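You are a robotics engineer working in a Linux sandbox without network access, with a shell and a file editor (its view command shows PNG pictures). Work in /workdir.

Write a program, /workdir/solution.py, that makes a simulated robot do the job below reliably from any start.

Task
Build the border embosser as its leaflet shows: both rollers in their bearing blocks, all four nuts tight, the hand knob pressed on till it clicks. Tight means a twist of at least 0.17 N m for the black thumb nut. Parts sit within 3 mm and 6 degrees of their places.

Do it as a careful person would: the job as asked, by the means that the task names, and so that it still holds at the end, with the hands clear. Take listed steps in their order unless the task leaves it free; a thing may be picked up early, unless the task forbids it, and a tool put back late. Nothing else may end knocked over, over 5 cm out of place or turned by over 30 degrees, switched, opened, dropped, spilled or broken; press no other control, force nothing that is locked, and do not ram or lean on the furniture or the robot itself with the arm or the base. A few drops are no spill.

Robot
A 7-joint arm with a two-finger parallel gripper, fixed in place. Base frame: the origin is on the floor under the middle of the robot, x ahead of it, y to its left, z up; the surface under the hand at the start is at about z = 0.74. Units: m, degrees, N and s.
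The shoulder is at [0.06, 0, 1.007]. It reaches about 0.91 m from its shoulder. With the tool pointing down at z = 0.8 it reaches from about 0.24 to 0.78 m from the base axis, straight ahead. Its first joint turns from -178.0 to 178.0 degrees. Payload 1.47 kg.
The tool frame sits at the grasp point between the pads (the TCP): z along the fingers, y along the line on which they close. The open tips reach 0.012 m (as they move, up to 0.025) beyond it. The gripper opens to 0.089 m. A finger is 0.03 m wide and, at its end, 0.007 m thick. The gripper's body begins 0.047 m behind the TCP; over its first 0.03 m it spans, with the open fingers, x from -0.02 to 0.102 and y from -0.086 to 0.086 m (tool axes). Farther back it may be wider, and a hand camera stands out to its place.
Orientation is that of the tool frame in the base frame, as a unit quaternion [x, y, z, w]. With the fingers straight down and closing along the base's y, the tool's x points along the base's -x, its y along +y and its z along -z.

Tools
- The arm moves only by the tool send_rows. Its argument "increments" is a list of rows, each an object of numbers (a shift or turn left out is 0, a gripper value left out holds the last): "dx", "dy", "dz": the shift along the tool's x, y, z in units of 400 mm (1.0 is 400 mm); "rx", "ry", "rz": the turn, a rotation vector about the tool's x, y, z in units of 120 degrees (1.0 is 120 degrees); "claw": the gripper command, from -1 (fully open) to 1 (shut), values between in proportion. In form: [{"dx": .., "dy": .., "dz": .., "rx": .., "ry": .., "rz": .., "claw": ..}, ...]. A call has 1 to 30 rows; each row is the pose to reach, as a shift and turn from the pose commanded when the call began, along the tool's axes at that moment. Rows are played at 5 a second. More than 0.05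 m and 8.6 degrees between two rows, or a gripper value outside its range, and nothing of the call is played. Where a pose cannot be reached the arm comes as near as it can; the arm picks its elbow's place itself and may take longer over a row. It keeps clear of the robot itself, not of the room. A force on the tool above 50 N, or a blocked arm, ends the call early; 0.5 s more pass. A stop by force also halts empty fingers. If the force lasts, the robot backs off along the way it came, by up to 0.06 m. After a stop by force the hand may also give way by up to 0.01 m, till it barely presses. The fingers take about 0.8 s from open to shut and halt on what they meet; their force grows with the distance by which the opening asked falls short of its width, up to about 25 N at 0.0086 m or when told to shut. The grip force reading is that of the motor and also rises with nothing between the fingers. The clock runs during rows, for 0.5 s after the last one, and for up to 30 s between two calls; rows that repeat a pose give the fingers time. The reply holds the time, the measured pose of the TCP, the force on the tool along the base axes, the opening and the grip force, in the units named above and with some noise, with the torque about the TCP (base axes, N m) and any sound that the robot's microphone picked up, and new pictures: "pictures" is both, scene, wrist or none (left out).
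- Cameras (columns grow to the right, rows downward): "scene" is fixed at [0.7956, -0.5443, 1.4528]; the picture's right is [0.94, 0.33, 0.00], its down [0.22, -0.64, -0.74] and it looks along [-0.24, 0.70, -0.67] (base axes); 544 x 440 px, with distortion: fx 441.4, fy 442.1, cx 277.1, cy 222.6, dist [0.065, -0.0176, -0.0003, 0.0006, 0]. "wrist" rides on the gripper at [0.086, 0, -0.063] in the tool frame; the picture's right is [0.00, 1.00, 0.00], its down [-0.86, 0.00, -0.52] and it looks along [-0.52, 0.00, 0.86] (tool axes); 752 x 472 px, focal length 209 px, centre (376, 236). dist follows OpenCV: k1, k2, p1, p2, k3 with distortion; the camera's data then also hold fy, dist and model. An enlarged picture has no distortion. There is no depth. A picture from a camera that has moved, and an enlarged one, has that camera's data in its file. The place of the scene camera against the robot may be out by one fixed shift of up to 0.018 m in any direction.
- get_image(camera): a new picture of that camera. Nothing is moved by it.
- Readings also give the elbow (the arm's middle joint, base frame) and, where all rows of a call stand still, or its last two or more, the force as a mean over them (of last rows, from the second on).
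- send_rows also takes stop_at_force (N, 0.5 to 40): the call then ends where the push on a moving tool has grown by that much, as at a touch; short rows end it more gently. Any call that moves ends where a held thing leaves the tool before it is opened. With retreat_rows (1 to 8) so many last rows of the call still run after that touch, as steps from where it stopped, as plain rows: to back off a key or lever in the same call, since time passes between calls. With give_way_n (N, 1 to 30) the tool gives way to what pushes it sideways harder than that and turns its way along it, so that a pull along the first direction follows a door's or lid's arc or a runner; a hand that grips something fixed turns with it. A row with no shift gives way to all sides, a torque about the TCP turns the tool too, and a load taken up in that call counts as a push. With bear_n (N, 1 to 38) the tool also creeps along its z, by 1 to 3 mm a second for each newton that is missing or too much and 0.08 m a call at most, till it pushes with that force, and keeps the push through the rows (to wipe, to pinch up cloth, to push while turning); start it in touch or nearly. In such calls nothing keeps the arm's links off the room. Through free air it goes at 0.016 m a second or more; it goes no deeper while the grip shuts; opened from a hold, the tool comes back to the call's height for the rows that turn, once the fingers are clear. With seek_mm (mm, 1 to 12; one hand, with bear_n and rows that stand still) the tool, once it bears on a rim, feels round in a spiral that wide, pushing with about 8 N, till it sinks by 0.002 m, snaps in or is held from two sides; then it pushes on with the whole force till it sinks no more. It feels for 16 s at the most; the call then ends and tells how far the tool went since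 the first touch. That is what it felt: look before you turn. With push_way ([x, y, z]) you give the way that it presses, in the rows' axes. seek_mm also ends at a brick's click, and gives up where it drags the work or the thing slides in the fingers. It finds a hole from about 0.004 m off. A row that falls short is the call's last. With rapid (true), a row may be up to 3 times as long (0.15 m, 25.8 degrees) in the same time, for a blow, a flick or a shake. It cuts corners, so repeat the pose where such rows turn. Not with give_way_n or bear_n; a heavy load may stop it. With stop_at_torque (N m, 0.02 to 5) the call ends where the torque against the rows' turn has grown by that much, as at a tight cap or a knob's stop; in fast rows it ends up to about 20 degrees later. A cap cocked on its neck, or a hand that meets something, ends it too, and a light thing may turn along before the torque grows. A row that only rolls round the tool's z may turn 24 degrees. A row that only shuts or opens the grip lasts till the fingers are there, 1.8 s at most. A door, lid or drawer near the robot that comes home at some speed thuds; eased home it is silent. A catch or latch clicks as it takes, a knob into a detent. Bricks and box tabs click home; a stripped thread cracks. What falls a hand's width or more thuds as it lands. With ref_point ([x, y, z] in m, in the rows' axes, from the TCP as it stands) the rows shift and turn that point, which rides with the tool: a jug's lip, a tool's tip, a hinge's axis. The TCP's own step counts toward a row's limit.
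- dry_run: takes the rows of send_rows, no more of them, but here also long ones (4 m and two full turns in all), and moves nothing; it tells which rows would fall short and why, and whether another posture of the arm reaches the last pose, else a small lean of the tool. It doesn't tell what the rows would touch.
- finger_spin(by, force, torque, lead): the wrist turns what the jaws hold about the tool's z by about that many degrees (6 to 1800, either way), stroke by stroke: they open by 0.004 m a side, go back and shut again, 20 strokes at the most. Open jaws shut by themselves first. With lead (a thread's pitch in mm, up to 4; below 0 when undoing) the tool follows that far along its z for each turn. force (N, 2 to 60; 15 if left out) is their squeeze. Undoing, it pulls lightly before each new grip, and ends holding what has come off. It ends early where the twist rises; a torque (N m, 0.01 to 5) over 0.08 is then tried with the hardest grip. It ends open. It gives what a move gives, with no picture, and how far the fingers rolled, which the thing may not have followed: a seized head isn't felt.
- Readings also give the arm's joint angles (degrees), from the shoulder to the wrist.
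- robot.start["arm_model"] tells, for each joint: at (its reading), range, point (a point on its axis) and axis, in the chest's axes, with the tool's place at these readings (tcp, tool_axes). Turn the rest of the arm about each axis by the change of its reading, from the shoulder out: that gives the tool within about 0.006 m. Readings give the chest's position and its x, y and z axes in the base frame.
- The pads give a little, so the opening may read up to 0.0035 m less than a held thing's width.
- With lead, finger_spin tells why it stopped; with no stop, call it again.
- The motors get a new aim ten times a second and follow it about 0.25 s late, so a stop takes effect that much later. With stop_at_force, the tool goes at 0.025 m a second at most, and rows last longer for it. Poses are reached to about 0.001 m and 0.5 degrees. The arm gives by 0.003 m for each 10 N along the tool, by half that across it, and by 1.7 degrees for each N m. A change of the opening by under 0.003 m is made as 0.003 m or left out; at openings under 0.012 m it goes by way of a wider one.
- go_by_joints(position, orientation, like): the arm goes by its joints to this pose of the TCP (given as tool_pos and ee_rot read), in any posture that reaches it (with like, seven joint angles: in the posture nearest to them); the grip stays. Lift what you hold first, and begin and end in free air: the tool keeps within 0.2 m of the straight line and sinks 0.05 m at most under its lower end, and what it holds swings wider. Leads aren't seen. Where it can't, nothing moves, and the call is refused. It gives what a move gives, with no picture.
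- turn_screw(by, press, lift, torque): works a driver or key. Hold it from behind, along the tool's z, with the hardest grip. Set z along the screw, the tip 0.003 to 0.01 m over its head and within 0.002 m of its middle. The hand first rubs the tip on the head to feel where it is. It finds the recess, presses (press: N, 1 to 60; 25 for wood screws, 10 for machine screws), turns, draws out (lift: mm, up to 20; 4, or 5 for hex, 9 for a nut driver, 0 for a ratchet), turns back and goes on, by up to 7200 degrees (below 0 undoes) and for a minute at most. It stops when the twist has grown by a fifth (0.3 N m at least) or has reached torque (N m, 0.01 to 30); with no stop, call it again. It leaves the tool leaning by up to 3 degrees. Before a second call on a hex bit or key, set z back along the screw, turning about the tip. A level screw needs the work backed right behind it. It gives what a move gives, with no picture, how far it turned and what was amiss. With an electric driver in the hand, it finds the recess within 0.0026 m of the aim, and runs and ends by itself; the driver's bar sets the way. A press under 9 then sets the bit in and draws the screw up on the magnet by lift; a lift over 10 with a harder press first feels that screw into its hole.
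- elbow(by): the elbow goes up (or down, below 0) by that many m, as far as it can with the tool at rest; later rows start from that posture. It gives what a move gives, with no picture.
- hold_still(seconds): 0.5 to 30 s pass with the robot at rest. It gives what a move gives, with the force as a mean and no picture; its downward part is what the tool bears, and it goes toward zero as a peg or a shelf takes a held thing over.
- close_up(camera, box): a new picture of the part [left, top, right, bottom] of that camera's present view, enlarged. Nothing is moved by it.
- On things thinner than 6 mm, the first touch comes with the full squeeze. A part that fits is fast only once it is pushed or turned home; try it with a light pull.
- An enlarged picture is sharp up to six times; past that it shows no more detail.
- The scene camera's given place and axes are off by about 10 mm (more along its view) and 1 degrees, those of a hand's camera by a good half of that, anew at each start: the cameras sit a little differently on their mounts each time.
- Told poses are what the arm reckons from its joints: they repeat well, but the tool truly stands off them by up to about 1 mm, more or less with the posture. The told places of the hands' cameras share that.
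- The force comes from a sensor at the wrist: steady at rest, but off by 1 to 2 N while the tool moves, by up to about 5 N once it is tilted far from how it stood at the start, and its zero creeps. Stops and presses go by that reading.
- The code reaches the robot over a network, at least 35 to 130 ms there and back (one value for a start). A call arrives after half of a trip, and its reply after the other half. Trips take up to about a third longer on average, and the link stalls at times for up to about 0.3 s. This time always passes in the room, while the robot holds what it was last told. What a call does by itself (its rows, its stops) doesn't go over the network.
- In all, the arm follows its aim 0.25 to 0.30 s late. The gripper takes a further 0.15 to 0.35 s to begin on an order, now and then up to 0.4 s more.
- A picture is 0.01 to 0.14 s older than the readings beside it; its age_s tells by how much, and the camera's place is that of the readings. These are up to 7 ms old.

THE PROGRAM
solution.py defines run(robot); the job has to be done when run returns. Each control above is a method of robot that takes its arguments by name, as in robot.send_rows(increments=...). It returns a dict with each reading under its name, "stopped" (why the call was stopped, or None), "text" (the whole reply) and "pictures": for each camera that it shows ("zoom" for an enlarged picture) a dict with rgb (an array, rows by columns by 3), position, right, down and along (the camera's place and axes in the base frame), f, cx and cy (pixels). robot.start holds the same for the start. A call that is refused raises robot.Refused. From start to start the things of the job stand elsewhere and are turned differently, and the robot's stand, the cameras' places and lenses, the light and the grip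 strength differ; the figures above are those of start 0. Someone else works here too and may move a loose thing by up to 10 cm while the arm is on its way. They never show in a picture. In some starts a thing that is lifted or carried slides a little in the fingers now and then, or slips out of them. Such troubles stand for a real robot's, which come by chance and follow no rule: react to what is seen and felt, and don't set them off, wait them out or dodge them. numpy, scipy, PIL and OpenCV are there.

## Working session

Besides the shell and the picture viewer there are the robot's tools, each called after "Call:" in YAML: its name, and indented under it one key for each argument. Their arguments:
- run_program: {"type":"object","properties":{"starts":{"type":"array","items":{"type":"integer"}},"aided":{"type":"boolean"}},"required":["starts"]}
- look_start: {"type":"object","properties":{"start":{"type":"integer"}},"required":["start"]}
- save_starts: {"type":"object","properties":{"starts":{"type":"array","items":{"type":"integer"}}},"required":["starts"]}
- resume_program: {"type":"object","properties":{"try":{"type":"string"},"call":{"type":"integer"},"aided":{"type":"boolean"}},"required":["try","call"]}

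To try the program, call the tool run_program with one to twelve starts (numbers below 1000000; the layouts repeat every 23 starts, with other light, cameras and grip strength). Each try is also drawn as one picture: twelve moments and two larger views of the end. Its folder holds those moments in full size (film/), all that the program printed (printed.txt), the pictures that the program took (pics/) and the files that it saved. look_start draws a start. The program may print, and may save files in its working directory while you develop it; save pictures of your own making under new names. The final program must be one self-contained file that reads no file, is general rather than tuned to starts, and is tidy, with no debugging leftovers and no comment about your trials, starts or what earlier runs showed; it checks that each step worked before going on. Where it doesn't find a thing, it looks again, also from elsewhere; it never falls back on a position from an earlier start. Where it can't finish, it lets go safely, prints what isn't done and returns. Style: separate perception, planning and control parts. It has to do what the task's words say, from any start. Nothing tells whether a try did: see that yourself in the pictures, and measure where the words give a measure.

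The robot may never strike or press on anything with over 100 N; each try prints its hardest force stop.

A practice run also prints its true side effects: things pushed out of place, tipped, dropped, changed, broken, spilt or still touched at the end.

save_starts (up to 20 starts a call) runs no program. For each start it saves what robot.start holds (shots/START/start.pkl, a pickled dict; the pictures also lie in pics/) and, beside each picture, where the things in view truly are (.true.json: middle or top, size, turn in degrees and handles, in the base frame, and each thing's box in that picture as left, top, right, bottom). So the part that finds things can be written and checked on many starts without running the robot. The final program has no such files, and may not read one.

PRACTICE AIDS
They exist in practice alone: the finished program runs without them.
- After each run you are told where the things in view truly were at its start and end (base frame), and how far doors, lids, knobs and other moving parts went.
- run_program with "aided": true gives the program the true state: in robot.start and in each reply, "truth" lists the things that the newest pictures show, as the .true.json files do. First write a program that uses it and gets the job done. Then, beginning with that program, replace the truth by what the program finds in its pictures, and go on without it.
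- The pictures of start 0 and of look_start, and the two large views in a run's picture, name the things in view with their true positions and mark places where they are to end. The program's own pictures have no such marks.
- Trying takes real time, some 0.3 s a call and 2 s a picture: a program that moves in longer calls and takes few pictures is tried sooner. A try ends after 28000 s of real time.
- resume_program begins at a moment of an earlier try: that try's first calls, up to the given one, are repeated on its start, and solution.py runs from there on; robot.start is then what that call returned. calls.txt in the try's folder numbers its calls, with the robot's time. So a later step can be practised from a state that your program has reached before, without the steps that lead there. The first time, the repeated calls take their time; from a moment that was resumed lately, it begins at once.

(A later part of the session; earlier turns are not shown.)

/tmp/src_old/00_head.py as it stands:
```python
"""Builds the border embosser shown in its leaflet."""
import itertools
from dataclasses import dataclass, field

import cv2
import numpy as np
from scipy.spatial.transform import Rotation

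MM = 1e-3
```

```bash
cd /workdir && cat src/00_head.py src/10_geometry.py src/20_parts.py
```

```text
"""Builds the border embosser shown in its leaflet."""
import functools
import itertools
from dataclasses import dataclass, field

import cv2
import numpy as np
from scipy.optimize import least_squares
from scipy.sparse.csgraph import connected_components
from scipy.spatial import KDTree
from scipy.spatial.transform import Rotation

MM = 1e-3
TABLE_ABOUT = 0.74
# ======================================================================================
# Geometry: poses are 4 x 4 matrices, lengths are metres, angles are degrees
# ======================================================================================
X, Y, Z = np.eye(3)


def unit(v):
    return v / (np.linalg.norm(v, axis=-1, keepdims=True) + 1e-12)


def pose(rotation=np.eye(3), position=(0, 0, 0)):
    T = np.eye(4)
    T[:3, :3], T[:3, 3] = rotation, position
    return T


def shift(*vector):
    return pose(position=np.ravel(vector))


def shift_mm(x, y, z):
    return shift(x * MM, y * MM, z * MM)


def turn(axis, degrees, about=None):
    T = pose(Rotation.from_rotvec(unit(np.asarray(axis, float)) * degrees, degrees=True).as_matrix())
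    return T if about is None else shift(about) @ T @ shift(-about)


def twist(step):
    """The pose for a small step: a shift, then a rotation vector in radians."""
    return pose(Rotation.from_rotvec(step[3:]).as_matrix(), step[:3])


def untwist(T):
    return np.r_[T[:3, 3], Rotation.from_matrix(T[:3, :3]).as_rotvec()]


def inv(T):
    return pose(T[:3, :3].T, -T[:3, :3].T @ T[:3, 3])


def carry(T, points):
    return np.asarray(points) @ T[:3, :3].T + T[:3, 3]


def angle_between(a, b):
    return np.degrees(np.arccos(np.clip(unit(a) @ unit(b), -1, 1)))


def heading(v):
    return np.degrees(np.arctan2(v[..., 1], v[..., 0]))


def wrap(degrees):
    return (degrees + 180) % 360 - 180


def swing(a, b, about=None):
    """The smallest rotation that brings direction a onto direction b."""
    axis = np.cross(a, b)
    if np.linalg.norm(axis) < 1e-9:
        axis = np.cross(a, X if abs(unit(a)[0]) < 0.9 else Y)
    return turn(axis, angle_between(a, b), about)


def gap(A, B):
    """Distance and angle between two poses."""
    step = untwist(inv(A) @ B)
    return np.linalg.norm(step[:3]), np.degrees(np.linalg.norm(step[3:]))


def mean_rotation(poses):
    return Rotation.from_matrix([T[:3, :3] for T in poses]).mean().as_matrix()


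def line_samples(a, b, spacing):
    count = max(2, int(np.linalg.norm(b - a) / spacing + 0.37))
    points = a + np.outer((np.arange(count) + 0.5) / count, b - a)
    return points, np.tile(unit(b - a), (count, 1))


def lattice(low, high, spacing):
    """Evenly spread points that fill the range from low to high, its ends included."""
    axes = [np.linspace(a, b, int(np.ceil((b - a) / spacing)) + 1) for a, b in zip(low, high)]
    return np.stack(np.meshgrid(*axes, indexing='ij'), -1).reshape(-1, len(axes))


class Box:
    """A box along the axes of its part, given by its extents in millimetres."""

    def __init__(self, x, y, z, painted=True):
        self.low, self.high = np.sort(np.array([x, y, z], float) * MM, axis=1).T
        self.painted = painted

    def distance(self, points):
        out = np.maximum(self.low - points, points - self.high)
        return np.linalg.norm(np.maximum(out, 0), axis=-1) + np.minimum(out.max(-1), 0)

    def span(self, origin, rays, grow=0.0):
        """Where the rays from origin enter and leave the solid; they miss it where enter > leave."""
        rays = np.where(np.abs(rays) < 1e-12, 1e-12, rays)
        a, b = (self.low - grow - origin) / rays, (self.high + grow - origin) / rays
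        return np.minimum(a, b).max(-1), np.maximum(a, b).min(-1)

    def corners(self):
        return np.array(list(itertools.product(*zip(self.low, self.high))))

    def skin(self, spacing):
        points = lattice(self.low, self.high, spacing)
        return points[self.distance(points) > -1e-6]

    def edges(self, spacing):
        c = self.corners()
        return [line_samples(c[i], c[i + bit], spacing) for bit in (1, 2, 4) for i in range(8) if not i & bit]

    def outline(self, eye, spacing):
        return []


class Rod:
    """A cylinder along one axis of its part (0, 1 or 2), given in millimetres."""

    def __init__(self, axis, ends, diameter, at=(0, 0), painted=True):
        self.axis, self.across = axis, [k for k in range(3) if k != axis]
        self.ends, self.radius, self.at = np.sort(ends) * MM, diameter * MM / 2, np.array(at) * MM
        self.painted = painted
        self.low, self.high = self.point(self.ends[0], -self.radius), self.point(self.ends[1], self.radius)

    def point(self, along, offset):
        offset = self.at + offset
        points = np.empty(offset.shape[:-1] + (3,))
        points[..., self.axis], points[..., self.across] = along, offset
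        return points

    def distance(self, points):
        along = points[..., self.axis]
        a = np.maximum(self.ends[0] - along, along - self.ends[1])
        r = np.linalg.norm(points[..., self.across] - self.at, axis=-1) - self.radius
        return np.hypot(np.maximum(a, 0), np.maximum(r, 0)) + np.minimum(np.maximum(a, r), 0)

    def span(self, origin, rays, grow=0.0):
        o, d = origin[self.across] - self.at, rays[..., self.across]
        dd, od = (d * d).sum(-1) + 1e-18, d @ o
        disc = od ** 2 - dd * (o @ o - (self.radius + grow) ** 2)
        root = np.sqrt(np.maximum(disc, 0))
        along = np.where(np.abs(rays[..., self.axis]) < 1e-12, 1e-12, rays[..., self.axis])
        a, b = (self.ends[0] - grow - origin[self.axis]) / along, (self.ends[1] + grow - origin[self.axis]) / along
        enter = np.maximum((-od - root) / dd, np.minimum(a, b))
        leave = np.minimum((-od + root) / dd, np.maximum(a, b))
        return enter, np.where(disc > 0, leave, -np.inf)

    def corners(self):
        return np.vstack([self.rim(end, self.radius / 4)[0] for end in self.ends])

    def skin(self, spacing):
        ring = self.rim(0, spacing)[0][:, self.across] - self.at
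        side = [self.point(along, ring) for along in lattice(self.ends[:1], self.ends[1:], spacing)[:, 0]]
        return np.vstack(side + [self.point(end, ring[::2] * 0.55) for end in self.ends])

    def rim(self, along, spacing):
        count = max(20, int(2 * np.pi * self.radius / spacing + 0.37))
        a = (np.arange(count) + 0.5) * 2 * np.pi / count
        tangents = np.zeros((count, 3))
        tangents[:, self.across] = np.c_[-np.sin(a), np.cos(a)]
        return self.point(along, self.radius * np.c_[np.cos(a), np.sin(a)]), tangents

    def edges(self, spacing):
        return [self.rim(end, spacing) for end in self.ends]

    def side_line(self, offset, spacing):
        return line_samples(self.point(self.ends[0], offset), self.point(self.ends[1], offset), spacing)

    def outline(self, eye, spacing):
        """The two lines along which the round side turns away from the eye."""
        to_eye = eye[self.across] - self.at
        cos = self.radius / np.linalg.norm(to_eye)
        if cos >= 1:
            return []
        u = unit(to_eye)
        sideways = np.sqrt(1 - cos ** 2) * np.array([-u[1], u[0]])
        return [self.side_line(self.radius * (cos * u + s * sideways), spacing) for s in (-1, 1)]


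class Shape:
    """A union of solids less its bores, with the edges that a camera can find on it (to within rough mm)."""

    def __init__(self, solids, bores=(), extra_edges=(), spacing=2.0, rough=0.12):
        self.solids, self.bores, self.spacing, self.rough = list(solids), list(bores), spacing * MM, rough * MM
        self.corners = np.vstack([s.corners() for s in self.solids])
        self.low, self.high = self.corners.min(0), self.corners.max(0)
        self.centre, self.radius = (self.low + self.high) / 2, np.linalg.norm(self.high - self.low) / 2
        curves = [c for s in self.solids for c in s.edges(self.spacing)]
        curves += [c for b in self.bores for c in b.edges(self.spacing / 2)] + list(extra_edges)
        points, tangents = (np.vstack(c) for c in zip(*curves))
        keep = self.is_crease(points, tangents)
        self.edge_points, self.edge_tangents = points[keep], tangents[keep]

    def skin(self):
        """Points all over the surface, close enough that no finger fits between them."""
        points = np.vstack([s.skin(5 * MM) for s in self.solids])
        return points[self.distance(points) > -0.3 * MM]

    def distance(self, points):
        """Signed distance to the solids, with the bores counted as filled."""
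        return np.min([s.distance(points) for s in self.solids], axis=0)

    def contains(self, points):
        inside = self.distance(points) < 0
        for bore in self.bores:
            inside &= bore.distance(points) > 0
        return inside

    def is_crease(self, points, tangents):
        """Which points lie on a ridge, or in a corner that is more than the step standing for a chamfer."""
        u = unit(np.cross(tangents, [0.31, 0.53, 0.79]))
        v = np.cross(tangents, u)
        ring = np.array([np.cos(a) * u + np.sin(a) * v for a in np.arange(16) * np.pi / 8])
        near, far = (self.contains(points + radius * MM * ring).sum(0) for radius in (0.2, 2.2))
        return (near > 1) & (near < 7) | (near > 9) & (near < 15) & (far > 8)

    def first_hit(self, eye, rays, grow=0.0):
        """How far along each ray the shape is met (inf: never), and whether it is painted there."""
        holes = [b.span(eye, rays, 0.05 * MM - grow) for b in self.bores]
        hits = []
        for solid in self.solids:
            enter, leave = solid.span(eye, rays, grow)
            for hole_enter, hole_leave in holes:
                enter = np.where((hole_enter <= enter) & (enter < hole_leave), hole_leave, enter)
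            hits.append(np.where((enter < leave) & (leave > 0), enter, np.inf))
        return np.min(hits, axis=0), np.array([s.painted for s in self.solids])[np.argmin(hits, axis=0)]

    def hides(self, eye, points, grow):
        return self.first_hit(eye, points - eye, grow)[0] < 1

    def contour(self, eye):
        """Points and directions of all edges that show from the eye (in the shape's frame)."""
        lines = [c for s in self.solids for c in s.outline(eye, self.spacing)]
        points = np.vstack([self.edge_points] + [p for p, _ in lines])
        tangents = np.vstack([self.edge_tangents] + [t for _, t in lines])
        shows = ~self.hides(eye, points, -0.12 * MM)
        return points[shows], tangents[shows]


class Group:
    """Bodies (shape, pose) that move as one and can be fitted like a single shape."""

    def __init__(self, bodies, rough):
        self.bodies, self.centre, self.rough = bodies, bodies[0][0].centre, rough * MM

    def contour(self, eye):
        contours = [(*shape.contour(carry(inv(T), eye)), T) for shape, T in self.bodies]
        points = np.vstack([carry(T, p) for p, _, T in contours])
        tangents = np.vstack([t @ T[:3, :3].T for _, t, T in contours])
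        hidden = [shape.hides(carry(inv(T), eye), carry(inv(T), points), -0.12 * MM) for shape, T in self.bodies]
        shows = ~np.any(hidden, axis=0)
        return points[shows], tangents[shows]
# ======================================================================================
# The kit, in millimetres. The base's frame has its origin on the plate, amid the four
# posts, with x along the rollers towards the knob, y towards the back and z up.
# ======================================================================================
SIDES = (-1, 1)
POST_X, POST_Y, POST_TOP = 60.0, 28.0, 104.0
PIN_X, PIN_Y, PILLAR_TOP, PIN_TOP = 40.0, -43.0, 35.0, 44.8
POSTS = [(-POST_X, -POST_Y), (POST_X, POST_Y), (-POST_X, POST_Y), (POST_X, -POST_Y)]
PLATE_THICKNESS, MAT_THICKNESS, REST_HEIGHT = 14.0, 6.0, 8.0
BLACK_HEIGHT, WHITE_HEIGHT, BLUE_HEIGHT, SPACER_HEIGHT = 24.0, 31.0, 16.0, 14.0
BRIDGE_FOOT, BRIDGE_HEIGHT, NUT_HEIGHT = 7.0, 16.0, 15.0
WHITE_LEVEL, BLUE_LEVEL, SPACER_LEVEL, BRIDGE_LEVEL, NUT_LEVEL = np.cumsum(
    [BLACK_HEIGHT, WHITE_HEIGHT, BLUE_HEIGHT, SPACER_HEIGHT, BRIDGE_FOOT])
AXLE_PLAY, SHORT_SHAFT, LONG_SHAFT, KNOB_BORE, KNOB_LENGTH = 0.5, 68.8, 85.8, 16.0, 21.0
THREAD_PITCH, THREAD_TRAVEL = 1.0, 5.8
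SEAT_TOLERANCE = 2.5 * MM


@dataclass(frozen=True, eq=False)
class Hold:
    """Where the pads can pinch a part: across which axis, how wide it is there, and around which point."""
    across: np.ndarray
    width: float
    point: np.ndarray
    cost: float = 0.0


def holds(across, width, points, cost=0.0):
    """Holds at the points, of which the first is the best balanced."""
    points = np.array(points, float)
    return [Hold(across, width * MM, p * MM, cost + 0.4 * np.linalg.norm(p - points[0])) for p in points]


@dataclass(eq=False)
class Kind:
    """A kind of part. rests are the directions in its frame that can point up, the usual ones first."""
    name: str
    paint: str
    shape: Shape
    holds: list
    rests: list
    half_turns: list = field(default_factory=list)  # axes of the half turns that leave it looking the same
    axis: np.ndarray = None                         # it is round about this axis
    usual_rests: int = 1

    def flips(self):
        return [np.eye(4)] + [turn(axis, 180, self.shape.centre) for axis in self.half_turns]

    def equivalents(self, step):
        """All turns that leave the part looking the same; those about a round part's axis step degrees apart."""
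        spins = [np.eye(4)] if self.axis is None else [turn(self.axis, a) for a in np.arange(0, 360, step)]
        return [flip @ spin for flip in self.flips() for spin in spins]

    def look_alikes(self):
        """The turns that change how the part lies but hardly its outline."""
        painted = np.vstack([solid.corners() for solid in self.shape.solids if solid.painted])
        size, middle = np.ptp(painted, axis=0), (painted.min(0) + painted.max(0)) / 2
        found = [np.eye(4)]
        for R in Rotation.create_group('O').as_matrix():
            T = pose(R, middle - R @ middle)
            if np.allclose(np.abs(R) @ size, size, rtol=0.08) and all(self.apart(T, U)[1] > 45 for U in found):
                found.append(T)
        return found[1:]

    def nearest(self, T, like):
        """The pose that puts the part where T does and is turned most nearly as like is."""
        options = [T @ flip for flip in self.flips()]
        if self.axis is not None:
            options = [pose((swing(like[:3, :3] @ self.axis, P[:3, :3] @ self.axis) @ like)[:3, :3], P[:3, 3])
                       for P in options]
        return min(options, key=lambda P: gap(P, like)[1])

    def apart(self, A, B):
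        """By how much (distance of the middles, angle) two poses of the part differ."""
        A = self.nearest(A, B)
        return np.linalg.norm(self.middle(A) - self.middle(B)), gap(A, B)[1]

    def middle(self, T):
        return carry(T, self.shape.centre)

    def bottom(self, T):
        return carry(T, self.shape.corners)[:, 2].min()

    def levelled(self, T):
        """The pose set straight on the nearest rest, unless that would move the part by more than a fit can err."""
        options = ((T @ E, up) for E in self.equivalents(2) for up in self.rests)
        P, up = max(options, key=lambda option: option[0][2, :3] @ option[1])
        level = swing(P[:3, :3] @ up, Z, self.middle(P)) @ P
        moved = np.abs(carry(level, self.shape.corners) - carry(P, self.shape.corners))[:, 2].max()
        return level if moved < 1.5 * MM else P

    def resting(self, up, yaw, place):
        """The pose with that direction up, the middle over the place and the underside at its height."""
        T = turn(Z, yaw) @ swing(up, Z) @ shift(-self.shape.centre)
        return shift(place[0], place[1], place[2] - self.bottom(T)) @ T


def base_kind():
    solids = [Box((-83.9, 83.9), (-82, 45), (-PLATE_THICKNESS - 0.3, 0))]
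    for at in POSTS:
        solids += [Rod(2, (0, POST_TOP - 1.2), 5.85, at, False), Rod(2, (POST_TOP - 3, POST_TOP + 0.1), 3.95, at, False)]
    for at in [(s * PIN_X, PIN_Y) for s in SIDES]:
        solids += [Rod(2, (0, PILLAR_TOP - 0.3), 13.7, at), Rod(2, (0, PIN_TOP - 1.3), 5.7, at, False),
                   Rod(2, (0, PIN_TOP), 3.95, at, False)]
    return Kind('base', 'teal', Shape(solids, spacing=3), [], [Z])


def block_kind(name, paint, height, notch_heights):
    ends = (0.2, height - 0.2)
    notches = [Rod(0, (-7.87, 7.87), 10.7, (0, np.clip(z, *ends))) for z in notch_heights]
    lips = [n.side_line(np.array([s * n.radius, 0]), 2 * MM) for n in notches for s in SIDES]
    holes = [Rod(2, ends, 7.25, (0, s * POST_Y)) for s in SIDES]
    shape = Shape([Box((-7.87, 7.87), (-38.85, 38.85), ends)], holes + notches, lips)
    pinches = holds(X, 16, [(0, y, height - 4) for y in (0, -14, 14, -28, 28)])
    pinches += holds(Y, 78, [(0, 0, height / 2), (0, 0, height - 6), (0, 0, 6)], cost=30)
    if len(notch_heights) == 2:
        return Kind(name, paint, shape, pinches, [Z, X], [Z, X, Y])
    return Kind(name, paint, shape, pinches, [Z, X, -Z], [Z])


def roller_kind(name, paint, body, far_end):
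    shaft = [Rod(0, (1.1 - SHORT_SHAFT, far_end - 1.1), 9.87, painted=False),
             Rod(0, (-SHORT_SHAFT, far_end), 7.1, painted=False)]
    pinches = holds(Y, 30, [(x, 0, 0) for x in (0, -14, 14)])
    return Kind(name, paint, Shape(body + shaft), pinches, [Z], [Z] if far_end == SHORT_SHAFT else [], X)


def feed_plate_kind():
    ribs = [Box((s * 26.2, s * 29.7), (-24.65, 24.65), (1, 13.6)) for s in SIDES]
    shape = Shape([Box((-48.85, 48.85), (-24.65, 24.65), (0.2, 3.8))] + ribs,
                  [Rod(2, (0.2, 3.8), 7.4, (s * PIN_X, 0)) for s in SIDES])
    pinches = holds(X, 60, [(0, y, 11) for y in (0, -20.5, 20.5)])
    return Kind('feed plate', 'silver', shape, pinches, [Z, -Z], [Z])


def bridge_kind():
    feet = [Box((s * 51, s * 68.85), (-38.85, 38.85), (0.3, BRIDGE_FOOT - 0.1)) for s in SIDES]
    shape = Shape([Box((-51.5, 51.5), (-12, 12), (1.5, BRIDGE_HEIGHT - 1.3))] + feet,
                  [Rod(2, (0.3, BRIDGE_FOOT - 0.1), 7.45, at) for at in POSTS])
    return Kind('bridge', 'white', shape, holds(Y, 24, [(x, 0, 11.5) for x in (0, -12, 12, -24, 24)]), [Z, -Z], [Z])


def spacer_kind():
    ends = (0.1, SPACER_HEIGHT - 0.05)
    shape = Shape([Rod(2, ends, 15.6)], [Rod(2, ends, 6.95)], spacing=1)
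    return Kind('spacer', 'red', shape, holds(Y, 16, [(0, 0, 11), (0, 0, 7)]), [Z, X], [X], Z)


def nut_kind():
    shape = Shape([Rod(2, (6.05, NUT_HEIGHT - 1.2), 24.6), Rod(2, (7, NUT_HEIGHT), 22.65), Rod(2, (0, 7), 14)],
                  [Rod(2, (0, NUT_HEIGHT), 6.5)], spacing=1, rough=0.25)
    on_rim_and_collar = unit(np.array([-6.05, 0, 5.3]))
    return Kind('thumb nut', 'black', shape, holds(Y, 25, [(0, 0, 11.5), (0, 0, 8.5)]), [Z, on_rim_and_collar, X, -Z],
                axis=Z, usual_rests=2)


def knob_kind():
    shape = Shape([Rod(0, (0.7, KNOB_LENGTH - 0.7), 45.6), Rod(0, (0, KNOB_LENGTH), 43.7)],
                  [Rod(0, (0, KNOB_BORE), 10.6)], spacing=1.5, rough=0.35)
    return Kind('hand knob', 'purple', shape, holds(Y, 46, [(KNOB_LENGTH / 2, 0, 0)]), [Z, X, -X], axis=X)


BASE = base_kind()
BLACK_BLOCK = block_kind('black bearing block', 'black', BLACK_HEIGHT, [BLACK_HEIGHT])
WHITE_BLOCK = block_kind('white bearing block', 'white', WHITE_HEIGHT, [0, WHITE_HEIGHT])
BLUE_BLOCK = block_kind('blue bearing block', 'blue', BLUE_HEIGHT, [0])
RUBBER_ROLLER = roller_kind('rubber roller', 'black', [Rod(0, (-49, 49), 29.85)], SHORT_SHAFT)
GOLD_ROLLER = roller_kind('gold roller', 'gold', [Rod(0, (-48.9, 48.9), 30), Rod(0, (-49.7, 49.7), 27.8)], LONG_SHAFT)
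FEED_PLATE, BRIDGE, SPACER, NUT, KNOB = feed_plate_kind(), bridge_kind(), spacer_kind(), nut_kind(), knob_kind()


@dataclass(frozen=True, eq=False)
class Step:
    """A part of the leaflet's list, with its seat in the base's frame and the way it moves to get there."""
    kind: Kind
    seat: np.ndarray
    entry: float            # how far before the seat it meets what guides it
    fall: float = 0.0       # how far it may slide home by itself, where the hand has no room to follow
    way: np.ndarray = field(default_factory=lambda: -Z)

    @property
    def lead_in(self):
        """The shift from the seat to where the part hangs before its guides, clear above the posts."""
        before = -(self.entry + 3 * MM) * self.way
        return np.r_[before[:2], (POST_TOP + 8) * MM - self.kind.bottom(self.seat)]

    def short_of_seat(self, T):
        """How far a part at T, in the base's frame, still has to go."""
        return (self.kind.middle(self.seat) - self.kind.middle(T)) @ self.way


def leaflet_steps():
    def onto_posts(kind, places, level, fall):
        return [Step(kind, shift_mm(x, y, level), (POST_TOP - level) * MM, fall * MM) for x, y in places]

    def into_notches(kind, level):
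        return [Step(kind, shift_mm(0, 0, level - AXLE_PLAY), 12 * MM)]

    ends = [(s * POST_X, 0) for s in SIDES]
    return (onto_posts(BLACK_BLOCK, ends, 0, 30) + into_notches(RUBBER_ROLLER, WHITE_LEVEL)
            + [Step(FEED_PLATE, shift_mm(0, PIN_Y, PILLAR_TOP), (PIN_TOP - PILLAR_TOP) * MM)]
            + onto_posts(WHITE_BLOCK, ends, WHITE_LEVEL, 20) + into_notches(GOLD_ROLLER, BLUE_LEVEL)
            + onto_posts(BLUE_BLOCK, ends, BLUE_LEVEL, 20) + onto_posts(SPACER, POSTS, SPACER_LEVEL, 15)
            + onto_posts(BRIDGE, [(0, 0)], BRIDGE_LEVEL, 5) + onto_posts(NUT, POSTS, NUT_LEVEL, 6)
            + [Step(KNOB, shift_mm(LONG_SHAFT - KNOB_BORE, 0, BLUE_LEVEL - AXLE_PLAY), KNOB_BORE * MM, way=-X)])


STEPS = leaflet_steps()
FULL_OPENING = 0.0889


def fingertip_reach(opening):
    """How far the fingertips stand beyond the TCP; they swing on 55 mm links."""
    return np.sqrt((55 * MM) ** 2 - (opening / 2 - 9 * MM) ** 2) - 30 * MM


def finger_solids(opening):
    """The fingers and their links, in the tool frame."""
    half, tip = opening / 2 / MM, fingertip_reach(opening) / MM
    return [solid for s in SIDES for solid in (
        Box((-15, 15), (s * half, s * (half + 7.5)), (tip - 40, tip)),
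        Box((-9, 9), (s * (half + 4), s * (half + 13)), (tip - 40, tip - 8)),
        Box((-15, 15), (s * (half + 3), s * (half + 19)), (tip - 54, tip - 36)),
        Box((-9, 9), (s * 12, s * (half + 36)), (-95, tip - 50)))]


PALM_SOLIDS = [Box((-20, 20), (-40, 40), (-77, -47)), Box((-40, 40), (-54, 54), (-260, -77))]
CAMERA_SOLIDS = [Box((20, 104), (-17, 17), (-110, -47)), Box((20, 70), (-17, 17), (-170, -110))]
```

```bash
cd /workdir && cat src/36_finder.py src/40_bench.py src/50_kinematics.py src/55_planning.py src/57_grasping.py
```

```text
# ======================================================================================
# Perception, part 4: telling the true parts from what only looks like them
# ======================================================================================
DOUBTFUL, LIKELY, CERTAIN = 0.25, 0.5, 0.7


@dataclass(eq=False)
class Part:
    """A loose part, where it was last seen, and how well the pictures bore that out."""
    kind: Kind
    pose: np.ndarray
    belief: float = 1.0
    way_out: np.ndarray = None  # for one that is stuck on its guides: the shift that frees it, in the base's frame

    @property
    def body(self):
        return self.kind.shape, self.pose

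    @property
    def middle(self):
        return self.kind.middle(self.pose)

    @property
    def points(self):
        return carry(self.pose, self.kind.shape.skin)

    def overlaps(self, other):
        if np.linalg.norm(self.middle - other.middle) > self.kind.shape.radius + other.kind.shape.radius:
            return False
        return any((b.kind.shape.distance(carry(inv(b.pose), a.points)) < 0.5 * MM).mean() > 0.15
                   for a, b in ((self, other), (other, self)))


def weigh(views, kind, fit, others=()):
    """The part as fitted, believed in as far as both its edges and its paint show."""
    seen, painted = np.sum([paint_share(view, kind, fit.pose, others) for view in views], axis=0)
    return Part(kind, fit.pose, fit.support * min(1.0, painted / (0.75 * seen + 1)) * min(1.0, fit.share / 0.5))


def best_fit(views, kind, starts, others, reach=3.5 * MM, slack=(8 * MM, 12)):
    fits = [fit_shape(views, kind.shape, T, reach, others, slack) for T in starts]
    return max((weigh(views, kind, fit, others) for fit in fits), key=lambda part: part.belief)


def likeliest_turn(views, part, others):
    """The part as it is, or turned in a look-alike way that fits its holes and notches clearly better."""
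    kind = part.kind
    if part.belief < DOUBTFUL or not kind.look_alikes:
        return part
    same, *turned = (fit_shape(views, kind.shape, part.pose @ T, 1.5 * MM, others, (1.5 * MM, 2))
                     for T in [np.eye(4)] + kind.look_alikes)
    best = max(turned, key=lambda fit: fit.evidence)
    return weigh(views, kind, best, others) if best.evidence > same.evidence + 4 else part


def examine(views, kind, guess, eye, others=()):
    """Fits the part near a guess that was made from eye, trying other depths and, if in doubt, other tilts."""
    middle = kind.middle(guess)
    views = [v for v in views if v.inside(v.project(middle), 0)]
    if not views:
        return Part(kind, guess, 0.0)
    part = best_fit(views, kind, [shift(unit(eye - middle) * depth * MM) @ guess for depth in (-5, 1, 7)], others)
    if DOUBTFUL < part.belief < CERTAIN:
        tilt = min(25.0, np.degrees(6 * MM / kind.shape.radius) + 5)
        tilted = [turn(axis, s * tilt, part.middle) @ part.pose for axis in (X, Y) for s in SIDES]
        part = max(part, best_fit(views, kind, tilted, others), key=lambda part: part.belief)
    part = likeliest_turn(views, part, others)
    return Part(kind, kind.levelled(part.pose), part.belief)


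def find_parts(views, kind, count, rests, level, allowed, others=()):
    """The parts of the kind that the views may show, of which about count are expected, the likeliest first."""
    guesses = [(score, T, view) for view in views for score, T in propose(view, kind, rests, level, allowed, count + 1)]
    found = []
    for score, T, view in sorted(guesses, key=lambda guess: -guess[0]):
        sure = without_overlaps([part for part in found if part.belief > CERTAIN])
        same = [part for part in sure if part.overlaps(Part(kind, T))]
        if score > (0.3 if len(sure) < count else 0.45) and not any(kind.apart(T, p.pose)[1] < 35 for p in same):
            found.append(examine(views, kind, T, view.eye, others))
    return without_overlaps(found)


def without_overlaps(parts):
    kept = []
    for part in sorted(parts, key=lambda part: -part.belief):
        if not any(part.overlaps(other) for other in kept):
            kept.append(part)
    return kept


def chart_paint(views, paint, places, others=()):
    """For each of the places, in how many views it shows, and in how many of them in that paint."""
    shows, painted = np.zeros((2, len(places)), int)
    for view in views:
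        pixels = view.project(places)
        seen = np.flatnonzero(view.inside(pixels))
        seen = seen[view.unscreened(places[seen], others)]
        u, v = pixels[seen].round().astype(int).T
        shows[seen] += 1
        painted[seen] += paint_mask(view, paint)[v, u]
    return shows, painted


def find_mat(views, middle, level, others):
    """The corners (4 x 2) of the dark mat around the middle, or None."""
    flat = lattice(middle[:2] - 0.6, middle[:2] + 0.6, 6 * MM)
    places = np.c_[flat, np.full(len(flat), level)]
    shows, bare = chart_paint(views, 'table', places, others)
    dark = (2 * bare <= shows) & (chart_paint(views, 'table', places)[0] > 0)
    dark = dark.astype(np.uint8).reshape(len(np.unique(flat[:, 0])), -1)
    dark = cv2.morphologyEx(dark, cv2.MORPH_OPEN, cv2.getStructuringElement(cv2.MORPH_ELLIPSE, (9, 9)))
    labels = cv2.connectedComponents(dark)[1].ravel()
    if not labels.any():
        return None
    return cv2.boxPoints(cv2.minAreaRect(flat[labels == np.bincount(labels)[1:].argmax() + 1].astype(np.float32)))


def find_rests(views, outline, level, others):
    """Points on the wooden rests and chocks, which stand up to that level on the mat."""
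    flat = lattice(outline.min(0), outline.max(0), 3 * MM)
    places = np.c_[flat, np.full(len(flat), level)]
    shows, wooden = chart_paint(views, 'wood', places, others)
    return places[2 * wooden > shows]
# ======================================================================================
# Perception, part 5: what is known of the bench
# ======================================================================================
class Bench:
    def __init__(self, base):
        self.base = base
        self.mat, self.board = None, None
        self.fixed = np.zeros((0, 3))   # points on things that stay where they are
        self.loose = []                 # parts that lie about
        self.done = []                  # steps whose parts sit on the base

    @property
    def mat_level(self):
        return self.base[2, 3] - PLATE_THICKNESS * MM

    @property
    def table_level(self):
        return self.mat_level - MAT_THICKNESS * MM

    @property
    def mounted(self):
        return [Part(step.kind, self.base @ step.seat) for step in self.done]

    @property
    def assembly(self):
        return [Part(BASE, self.base)] + self.mounted

    @property
    def built(self):
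        """The base with all that is mounted on it, as one shape in the base's frame."""
        return Group([(BASE.shape, np.eye(4))] + [(step.kind.shape, step.seat) for step in self.done], 0.35)

    def seat_place(self, step):
        return step.kind.middle(self.base @ step.seat)

    def bodies(self, without=None):
        return [part.body for part in self.assembly + self.loose if part is not without]

    def loose_of(self, kind):
        return [part for part in self.loose if part.kind is kind]

    def wanted(self, kind):
        return sum(step.kind is kind for step in STEPS if step not in self.done)

    def lacks(self, kind):
        return len(self.loose_of(kind)) < self.wanted(kind)

    def within_mat(self, point):
        """How far inside the mat's edge the point is."""
        return np.inf if self.mat is None else cv2.pointPolygonTest(self.mat, tuple(map(float, point[:2])), True)

    def obstacles(self, without=None):
        """All there is to hit, but for that part; beside the mat, its floor is the table."""
        points = [self.fixed] + [part.points for part in self.assembly + self.loose if part is not without]
        if self.board:
            shape, T = self.board
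            points.append(carry(T, lattice(np.r_[shape.low[:2], 6 * MM], np.r_[shape.high[:2], 6 * MM], 10 * MM)))
        off_mat = without is not None and self.within_mat(without.middle) < -22 * MM
        return Obstacles(np.vstack(points), self.table_level if off_mat else self.mat_level)

    def before_board(self, places):
        if not self.board:
            return np.ones(len(places), bool)
        shape, T = self.board
        x, _, z = carry(inv(T), places).T
        return (z > 3 * MM) | (x < shape.low[0] + 0.02) | (x > shape.high[0] - 0.02)

    def over_base(self, places):
        local = carry(inv(self.base), places)[:, :2]
        return ((local > BASE.shape.low[:2]) & (local < BASE.shape.high[:2])).all(1)

    def in_the_way(self, part):
        return part.way_out is not None or self.over_base(part.points).any()

    def take_stock(self, found):
        """Merges newly found parts into the known ones. Of two that overlap, the likelier stays."""
        found = [part for part in found if part.belief > LIKELY and not any(part.overlaps(m) for m in self.mounted)]
        kept = [old for old in self.loose if not any(new.kind is old.kind and new.overlaps(old) for new in found)]
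        self.loose = []
        for part in without_overlaps(kept + found):
            if self.lacks(part.kind):
                self.loose.append(part)

    def free_spots(self, part):
        """Up to three places on the mat, well apart, with room for the part and the hand; the roomiest first."""
        places = carry(self.base, lattice((-0.3, -0.2, 0), (0.3, 0.0, 0), 0.02))
        places[:, 2] = self.mat_level
        room = KDTree(self.obstacles(part).points[:, :2]).query(places[:, :2])[0]
        room = np.minimum(room, [self.within_mat(place) + 0.02 for place in places])
        spots = []
        while len(spots) < 3 and room.max() > part.kind.shape.radius + 0.015:
            spots.append(places[room.argmax()])
            room[np.linalg.norm(places - spots[-1], axis=1) < 0.15] = 0
        return spots
# ======================================================================================
# Planning, part 1: what the arm can reach
# ======================================================================================
TOOL_DOWN = pose(np.diag([-1.0, 1.0, -1.0]))


def tool_pose(position, facing, approach=-Z):
    """The tool pointing along approach, with its camera looking towards the heading facing."""
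    return shift(position) @ swing(-Z, approach) @ turn(Z, facing) @ TOOL_DOWN


def facing_of(T):
    """The heading that tool_pose takes for this pose (or for each of a stack of poses)."""
    x, z = T[..., :3, 0], T[..., :3, 2]
    return heading(-x - z * x[..., 2:] / (1.000001 - z[..., 2:]))


def straight(start, end, most_shift, most_turn):
    """Evenly spaced poses after start, up to end."""
    distance, angle = gap(start, end)
    count = int(max(1, np.ceil(distance / most_shift), np.ceil(angle / most_turn)))
    return [start @ twist(untwist(inv(start) @ end) * k / count) for k in range(1, count + 1)]


def viewpoint(mount, eye, facing, lean):
    """The tool pose that has the camera at eye. lean tips the fingers towards the camera's side."""
    T = turn(Z, facing) @ turn(Y, lean) @ TOOL_DOWN
    return shift(eye - (T @ mount)[:3, 3]) @ T


class Kinematics:
    ROLL_LIMIT, LEAN_LIMIT = 140.0, 72.0

    def __init__(self, start):
        model, chest = start['arm_model'], np.array(start['chest position'])
        self.home, self.limits = np.array(model['at']), np.array(model['range'])
        self.points, self.axes = np.array(model['point']) + chest, unit(np.array(model['axis']))
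        self.tool = pose(Rotation.from_matrix(np.array(model['tool_axes']).T).as_matrix(), model['tcp'] + chest)
        self.shoulder, elbow, wrist = self.points[[1, 3, 5]]
        self.span = np.linalg.norm(elbow - self.shoulder) + np.linalg.norm(wrist - elbow)
        in_tool = carry(inv(self.tool), wrist)
        self.wrist_back, self.wrist_aside = -in_tool[2], np.hypot(*in_tool[:2])

    def bearing(self, T):
        return heading(T[..., :3, 3] - self.shoulder)

    def roll(self, T):
        """About the angle of the last joint for this pose, with the elbow up."""
        return wrap(self.bearing(T) - facing_of(T) - 180)

    def spare_reach(self, T):
        """How much farther the arm could stretch at this pose."""
        x, y, z = np.einsum('...ji,...j->i...', T[..., :3, :3], self.shoulder - T[..., :3, 3])
        return self.span - np.hypot(np.hypot(x, y) - self.wrist_aside, z + self.wrist_back)

    def strain(self, T):
        """How awkward the pose (or each of a stack of poses) is for the arm; inf where it is out of reach."""
        lean = np.degrees(np.arccos(np.clip(-T[..., 2, 2], -1, 1)))
        roll, spare = np.abs(self.roll(T)), self.spare_reach(T)
        strain = 0.5 * lean + 0.04 * roll + 0.3 * np.maximum(roll - 105, 0) + 0.4 * np.maximum(45 - spare / MM, 0)
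        return np.where((lean < self.LEAN_LIMIT) & (roll < self.ROLL_LIMIT) & (spare > 8 * MM), strain, np.inf)

    def forward(self, joints):
        """The tool's pose, and the Jacobian of its shift and turn in the base frame."""
        turns = Rotation.from_rotvec(self.axes * (joints - self.home)[:, None], degrees=True).as_matrix()
        T, points, axes = np.eye(4), [], []
        for R, point, axis in zip(turns, self.points, self.axes):
            points.append(carry(T, point))
            axes.append(T[:3, :3] @ axis)
            T = T @ pose(R, point - R @ point)
        T = T @ self.tool
        return T, np.c_[np.cross(axes, T[:3, 3] - np.array(points)), axes].T

    def solve(self, T):
        """Joint angles for the pose with the elbow up, or None."""
        joints = np.array([self.bearing(T), 20, 0, 100, 0, 70, self.roll(T)])
        ease = np.array([1, 1, 0.3, 1, 1, 1, 1])
        for _ in range(40):
            now, jacobian = self.forward(joints)
            miss = np.r_[T[:3, 3] - now[:3, 3], Rotation.from_matrix(T[:3, :3] @ now[:3, :3].T).as_rotvec()]
            if np.abs(miss).max() < 2e-4:
                return joints
            step = np.degrees(ease * (jacobian.T @ np.linalg.solve((jacobian * ease) @ jacobian.T + 1e-5 * np.eye(6), miss)))
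            joints = joints + step * min(1, 20 / np.abs(step).max())
        return None

    def reaches(self, T):
        joints = self.solve(T) if np.isfinite(self.strain(T)) else None
        return (joints is not None and (joints > self.limits[:, 0] + 10).all()
                and (joints < self.limits[:, 1] - 10).all() and joints[5] > 8)

    def crossing(self, start, end, most_shift, most_turn):
        """Poses from start to end, eased at both, that roll the wrist through its middle and not past its stops."""
        def between(k):
            position = start[:3, 3] * (1 - k) + end[:3, 3] * k
            roll = self.roll(start) * (1 - k) + self.roll(end) * k
            return tool_pose(position, self.bearing(shift(position)) - roll - 180, start[:3, 2] * (1 - k) + end[:3, 2] * k)

        for count in itertools.count(1):
            k = np.arange(count + 1) / count
            path = [between(s) for s in 0.5 * k + 0.5 * k * k * (3 - 2 * k)]
            steps = np.array([gap(a, b) for a, b in zip(path, path[1:])])
            if steps[:, 0].max() < most_shift and steps[:, 1].max() < most_turn:
                return path[1:]
# ======================================================================================
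# Planning, part 2: keeping clear
# ======================================================================================
TALLEST_PART = 55 * MM  # a loose part may have been moved, so longer ways pass above any of them


@functools.lru_cache(maxsize=256)
def hand_body(opening, shut=None):
    """The hand as boxes (n x 2 x 3) in the tool frame; with shut, all that it sweeps on closing that far."""
    wide, narrow = (np.array([(s.low, s.high) for s in finger_solids(width) + PALM_SOLIDS + CAMERA_SOLIDS])
                    for width in (opening, opening if shut is None else shut))
    return np.stack([np.minimum(wide, narrow)[:, 0], np.maximum(wide, narrow)[:, 1]], axis=1)


def extents(body, direction):
    """How far the boxes reach against and along a direction."""
    ends = body * direction
    return ends.min(1).sum(1).min(), ends.max(1).sum(1).max()


@dataclass
class Obstacles:
    """Points on all that the hand has to miss, over a level floor."""
    points: np.ndarray
    floor: float = -np.inf

    def shortfall(self, body, T, margin, way=-Z):
        """How far before T the body, coming along way, would get within margin of something (0 or less: it doesn't)."""
        lowest = T[2, 3] + extents(body, T[2, :3])[0]
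        under_floor = self.floor + max(min(margin, MM), margin - 2 * MM) - lowest
        points, ray = carry(inv(T), self.points[self.points[:, 2] > lowest - 0.03 - margin]), T[:3, :3].T @ way
        for across in swing(Z, ray)[:3, :2].T:
            low, high = extents(body, across)
            points = points[np.abs(points @ across - (low + high) / 2) < (high - low) / 2 + 2 * margin]
        ray = np.where(np.abs(ray) < 1e-9, 1e-9, ray)
        a, b = (body[:, 0] - margin - points[:, None]) / ray, (body[:, 1] + margin - points[:, None]) / ray
        first, last = np.maximum(a, b).min(2), np.minimum(a, b).max(2)
        return max(first[first > last].max(initial=-0.03), under_floor / max(-way[2], 0.01))


def plan_route(kinematics, obstacles, body, start, end):
    """Poses from start to end, a row apart: up, over all that is in the way, and down."""
    across = [start] + kinematics.crossing(start, end, 0.04, 7.5)
    heights = np.array([T[2, 3] + obstacles.shortfall(body, T, 0.018) for T in across])
    if np.linalg.norm((end - start)[:2, 3]) > 0.04:
        heights = np.maximum(heights, [obstacles.floor + TALLEST_PART - extents(body, T[2, :3])[0] for T in across])
    heights[[0, -1]] = np.maximum(heights[[0, -1]], [start[2, 3], end[2, 3]])
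    heights = np.maximum(heights, np.maximum(np.r_[heights[1:], 0], np.r_[0, heights[:-1]]))
    heights = np.maximum(heights, min(start[2, 3], end[2, 3]))
    rows_apart = np.abs(np.subtract.outer(*[np.arange(len(across))] * 2))
    heights = (heights - 0.022 * rows_apart).max(1)
    across = [shift(0, 0, height - T[2, 3]) @ T for height, T in zip(heights, across)]
    rise = straight(start, across[0], 0.025, 7.5) if across[0][2, 3] > start[2, 3] + MM else []
    return rise + across[1:] + straight(across[-1], end, 0.025, 7.5) + [end]


def plan_vantage(kinematics, obstacles, mount, eye, facing=None):
    """A free pose in reach that has the camera looking down from as near to eye as can be, or None."""
    outward = carry(turn(Z, kinematics.bearing(shift(eye))), X)
    facings = [heading(-outward)] if facing is None else [facing, heading(-outward)]
    for pull, rise, facing in sorted(itertools.product(np.arange(-0.12, 0.31, 0.03), (0, 0.05, 0.1), facings),
                                     key=lambda option: abs(option[0]) + 1.5 * option[1]):
        T = viewpoint(mount, eye - pull * outward + rise * Z, facing, 25)
        if kinematics.reaches(T) and obstacles.shortfall(hand_body(FULL_OPENING), T, 0.025) <= 0:
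            return T
    return None
# ======================================================================================
# Planning, part 3: how to take a part so that it can also be put where it belongs
# ======================================================================================
STAND_OFF = 40 * MM
PAD_SPOTS = [(0, 8, 0), (0, 5, 4), (0, 3, 10), (-8, 8, 6), (8, 8, 6), (-8, 5, 10), (8, 5, 10),
             (-11, 8, 14), (11, 8, 14), (-11, 3, 20), (11, 3, 20)]  # mm off the pad's middle, mm from its tip, cost
CLEARANCES = [(6, 3, 0), (4, 1.5, 12), (3, 0.3, 30)]                # mm beside the part, mm to other things, cost
RELEASE_GAP, LAY_FALL = 3.5 * MM, 10 * MM


@dataclass(eq=False)
class Grasp:
    """The tool's pose in the frame of a part that it holds."""
    kind: Kind
    tool: np.ndarray
    width: float
    cost: float

    def opening(self, gap):
        return min(self.width + 2 * gap, FULL_OPENING)

    def clears_part(self):
        body = hand_body(self.opening(6 * MM), self.width + 3 * MM)
        return Obstacles(self.kind.shape.skin).shortfall(body, self.tool, 1.2 * MM, self.tool[:3, 2]) <= 0


@functools.lru_cache(maxsize=None)
def grasps_of(kind):
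    grasps = []
    for hold, side, lean in itertools.product(kind.holds, SIDES, range(-180, 180, 10)):
        y, z = side * hold.across, carry(turn(hold.across, lean), -Z)
        at_hold = pose(np.array([np.cross(y, z), y, z]).T, hold.point)
        grasps += [Grasp(kind, at_hold @ shift(-aside * MM, 0, depth * MM - fingertip_reach(hold.width)),
                         hold.width, hold.cost + cost) for aside, depth, cost in PAD_SPOTS]
    return grasps


@dataclass
class Goal:
    """Poses that would all do for a part, the way in which it comes to them, and how far short it may be let go."""
    poses: list
    way: np.ndarray
    fall: float
    lead_in: np.ndarray = field(default_factory=lambda: 30 * MM * Z)  # from the goal to where the part arrives first

    def fall_from(self, obstacles, grasp, tool):
        """How far short of the tool pose the hand has to let go, and what that costs; inf where it is too far."""
        body = hand_body(grasp.opening(RELEASE_GAP), grasp.width)
        for margin, cost in ((3 * MM, 0), (1.5 * MM, 15)):
            fall = max(0.0, obstacles.shortfall(body, tool, margin, self.way))
            if fall <= self.fall:
                return fall, cost + 0.6 * fall / MM
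        return np.inf, np.inf


@dataclass
class Transfer:
    """A way to move a part from where it lies (start) to a goal (end), with one grasp."""
    grasp: Grasp
    start: np.ndarray
    opening: float
    end: np.ndarray
    cost: float


def rest_turns(kind, up, spot):
    """The poses in which a part can be laid on the spot with that direction up."""
    upright = kind.axis is not None and abs(kind.axis @ up) > 0.99
    return [kind.resting(up, yaw, spot) for yaw in range(0, 360, 360 if upright else 30)]


def room_to_pick(obstacles, grasp, tool):
    """The opening with which the hand gets to the tool pose, and what that costs; inf where it does not."""
    for gap, margin, cost in CLEARANCES:
        body = hand_body(grasp.opening(gap * MM), grasp.width)
        if (obstacles.shortfall(body, tool, margin * MM, tool[:3, 2]) <= 0
                and obstacles.shortfall(body, tool @ shift(-STAND_OFF * Z), margin * MM) <= 0):
            return grasp.opening(gap * MM), cost
    return None, np.inf


def plan_transfer(kinematics, obstacles, part, goal):
    """The easiest transfer of the part to the goal, or None."""
    def cheapest(poses, strains, grasp, budget, room):
        best = (None, None, np.inf)
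        for k in np.argsort(strains):
            if strains[k] >= min(budget, best[2]):
                break
            detail, cost = room(obstacles, grasp, poses[k] @ grasp.tool)
            if strains[k] + cost < best[2] and kinematics.reaches(poses[k] @ grasp.tool):
                best = (poses[k], detail, strains[k] + cost)
        return best

    grasps = grasps_of(part.kind)
    tools, costs = np.array([g.tool for g in grasps]), np.array([g.cost for g in grasps])
    starts, ends = part.pose @ np.array(part.kind.equivalents(15)), np.array(goal.poses)
    at_start, at_end = (np.maximum(kinematics.strain(poses @ tools[:, None]),
                                   kinematics.strain(shift(beyond) @ poses @ tools[:, None]))
                        for poses, beyond in ((starts, STAND_OFF * Z), (ends, goal.lead_in)))
    least = costs + at_start.min(1) + at_end.min(1)
    best, limit = None, np.inf
    for k in np.argsort(least):
        grasp = grasps[k]
        if least[k] >= limit:
            break
        if grasp.clears_part:
            start, opening, pick = cheapest(starts, at_start[k], grasp, limit - grasp.cost - at_end[k].min(), room_to_pick)
            end, _, place = cheapest(ends, at_end[k], grasp, limit - grasp.cost - pick if start is not None else 0,
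                                     goal.fall_from)
            if grasp.cost + pick + place < limit:
                best = Transfer(grasp, start, opening, end, grasp.cost + pick + place)
                limit = best.cost - 1
    return best
```

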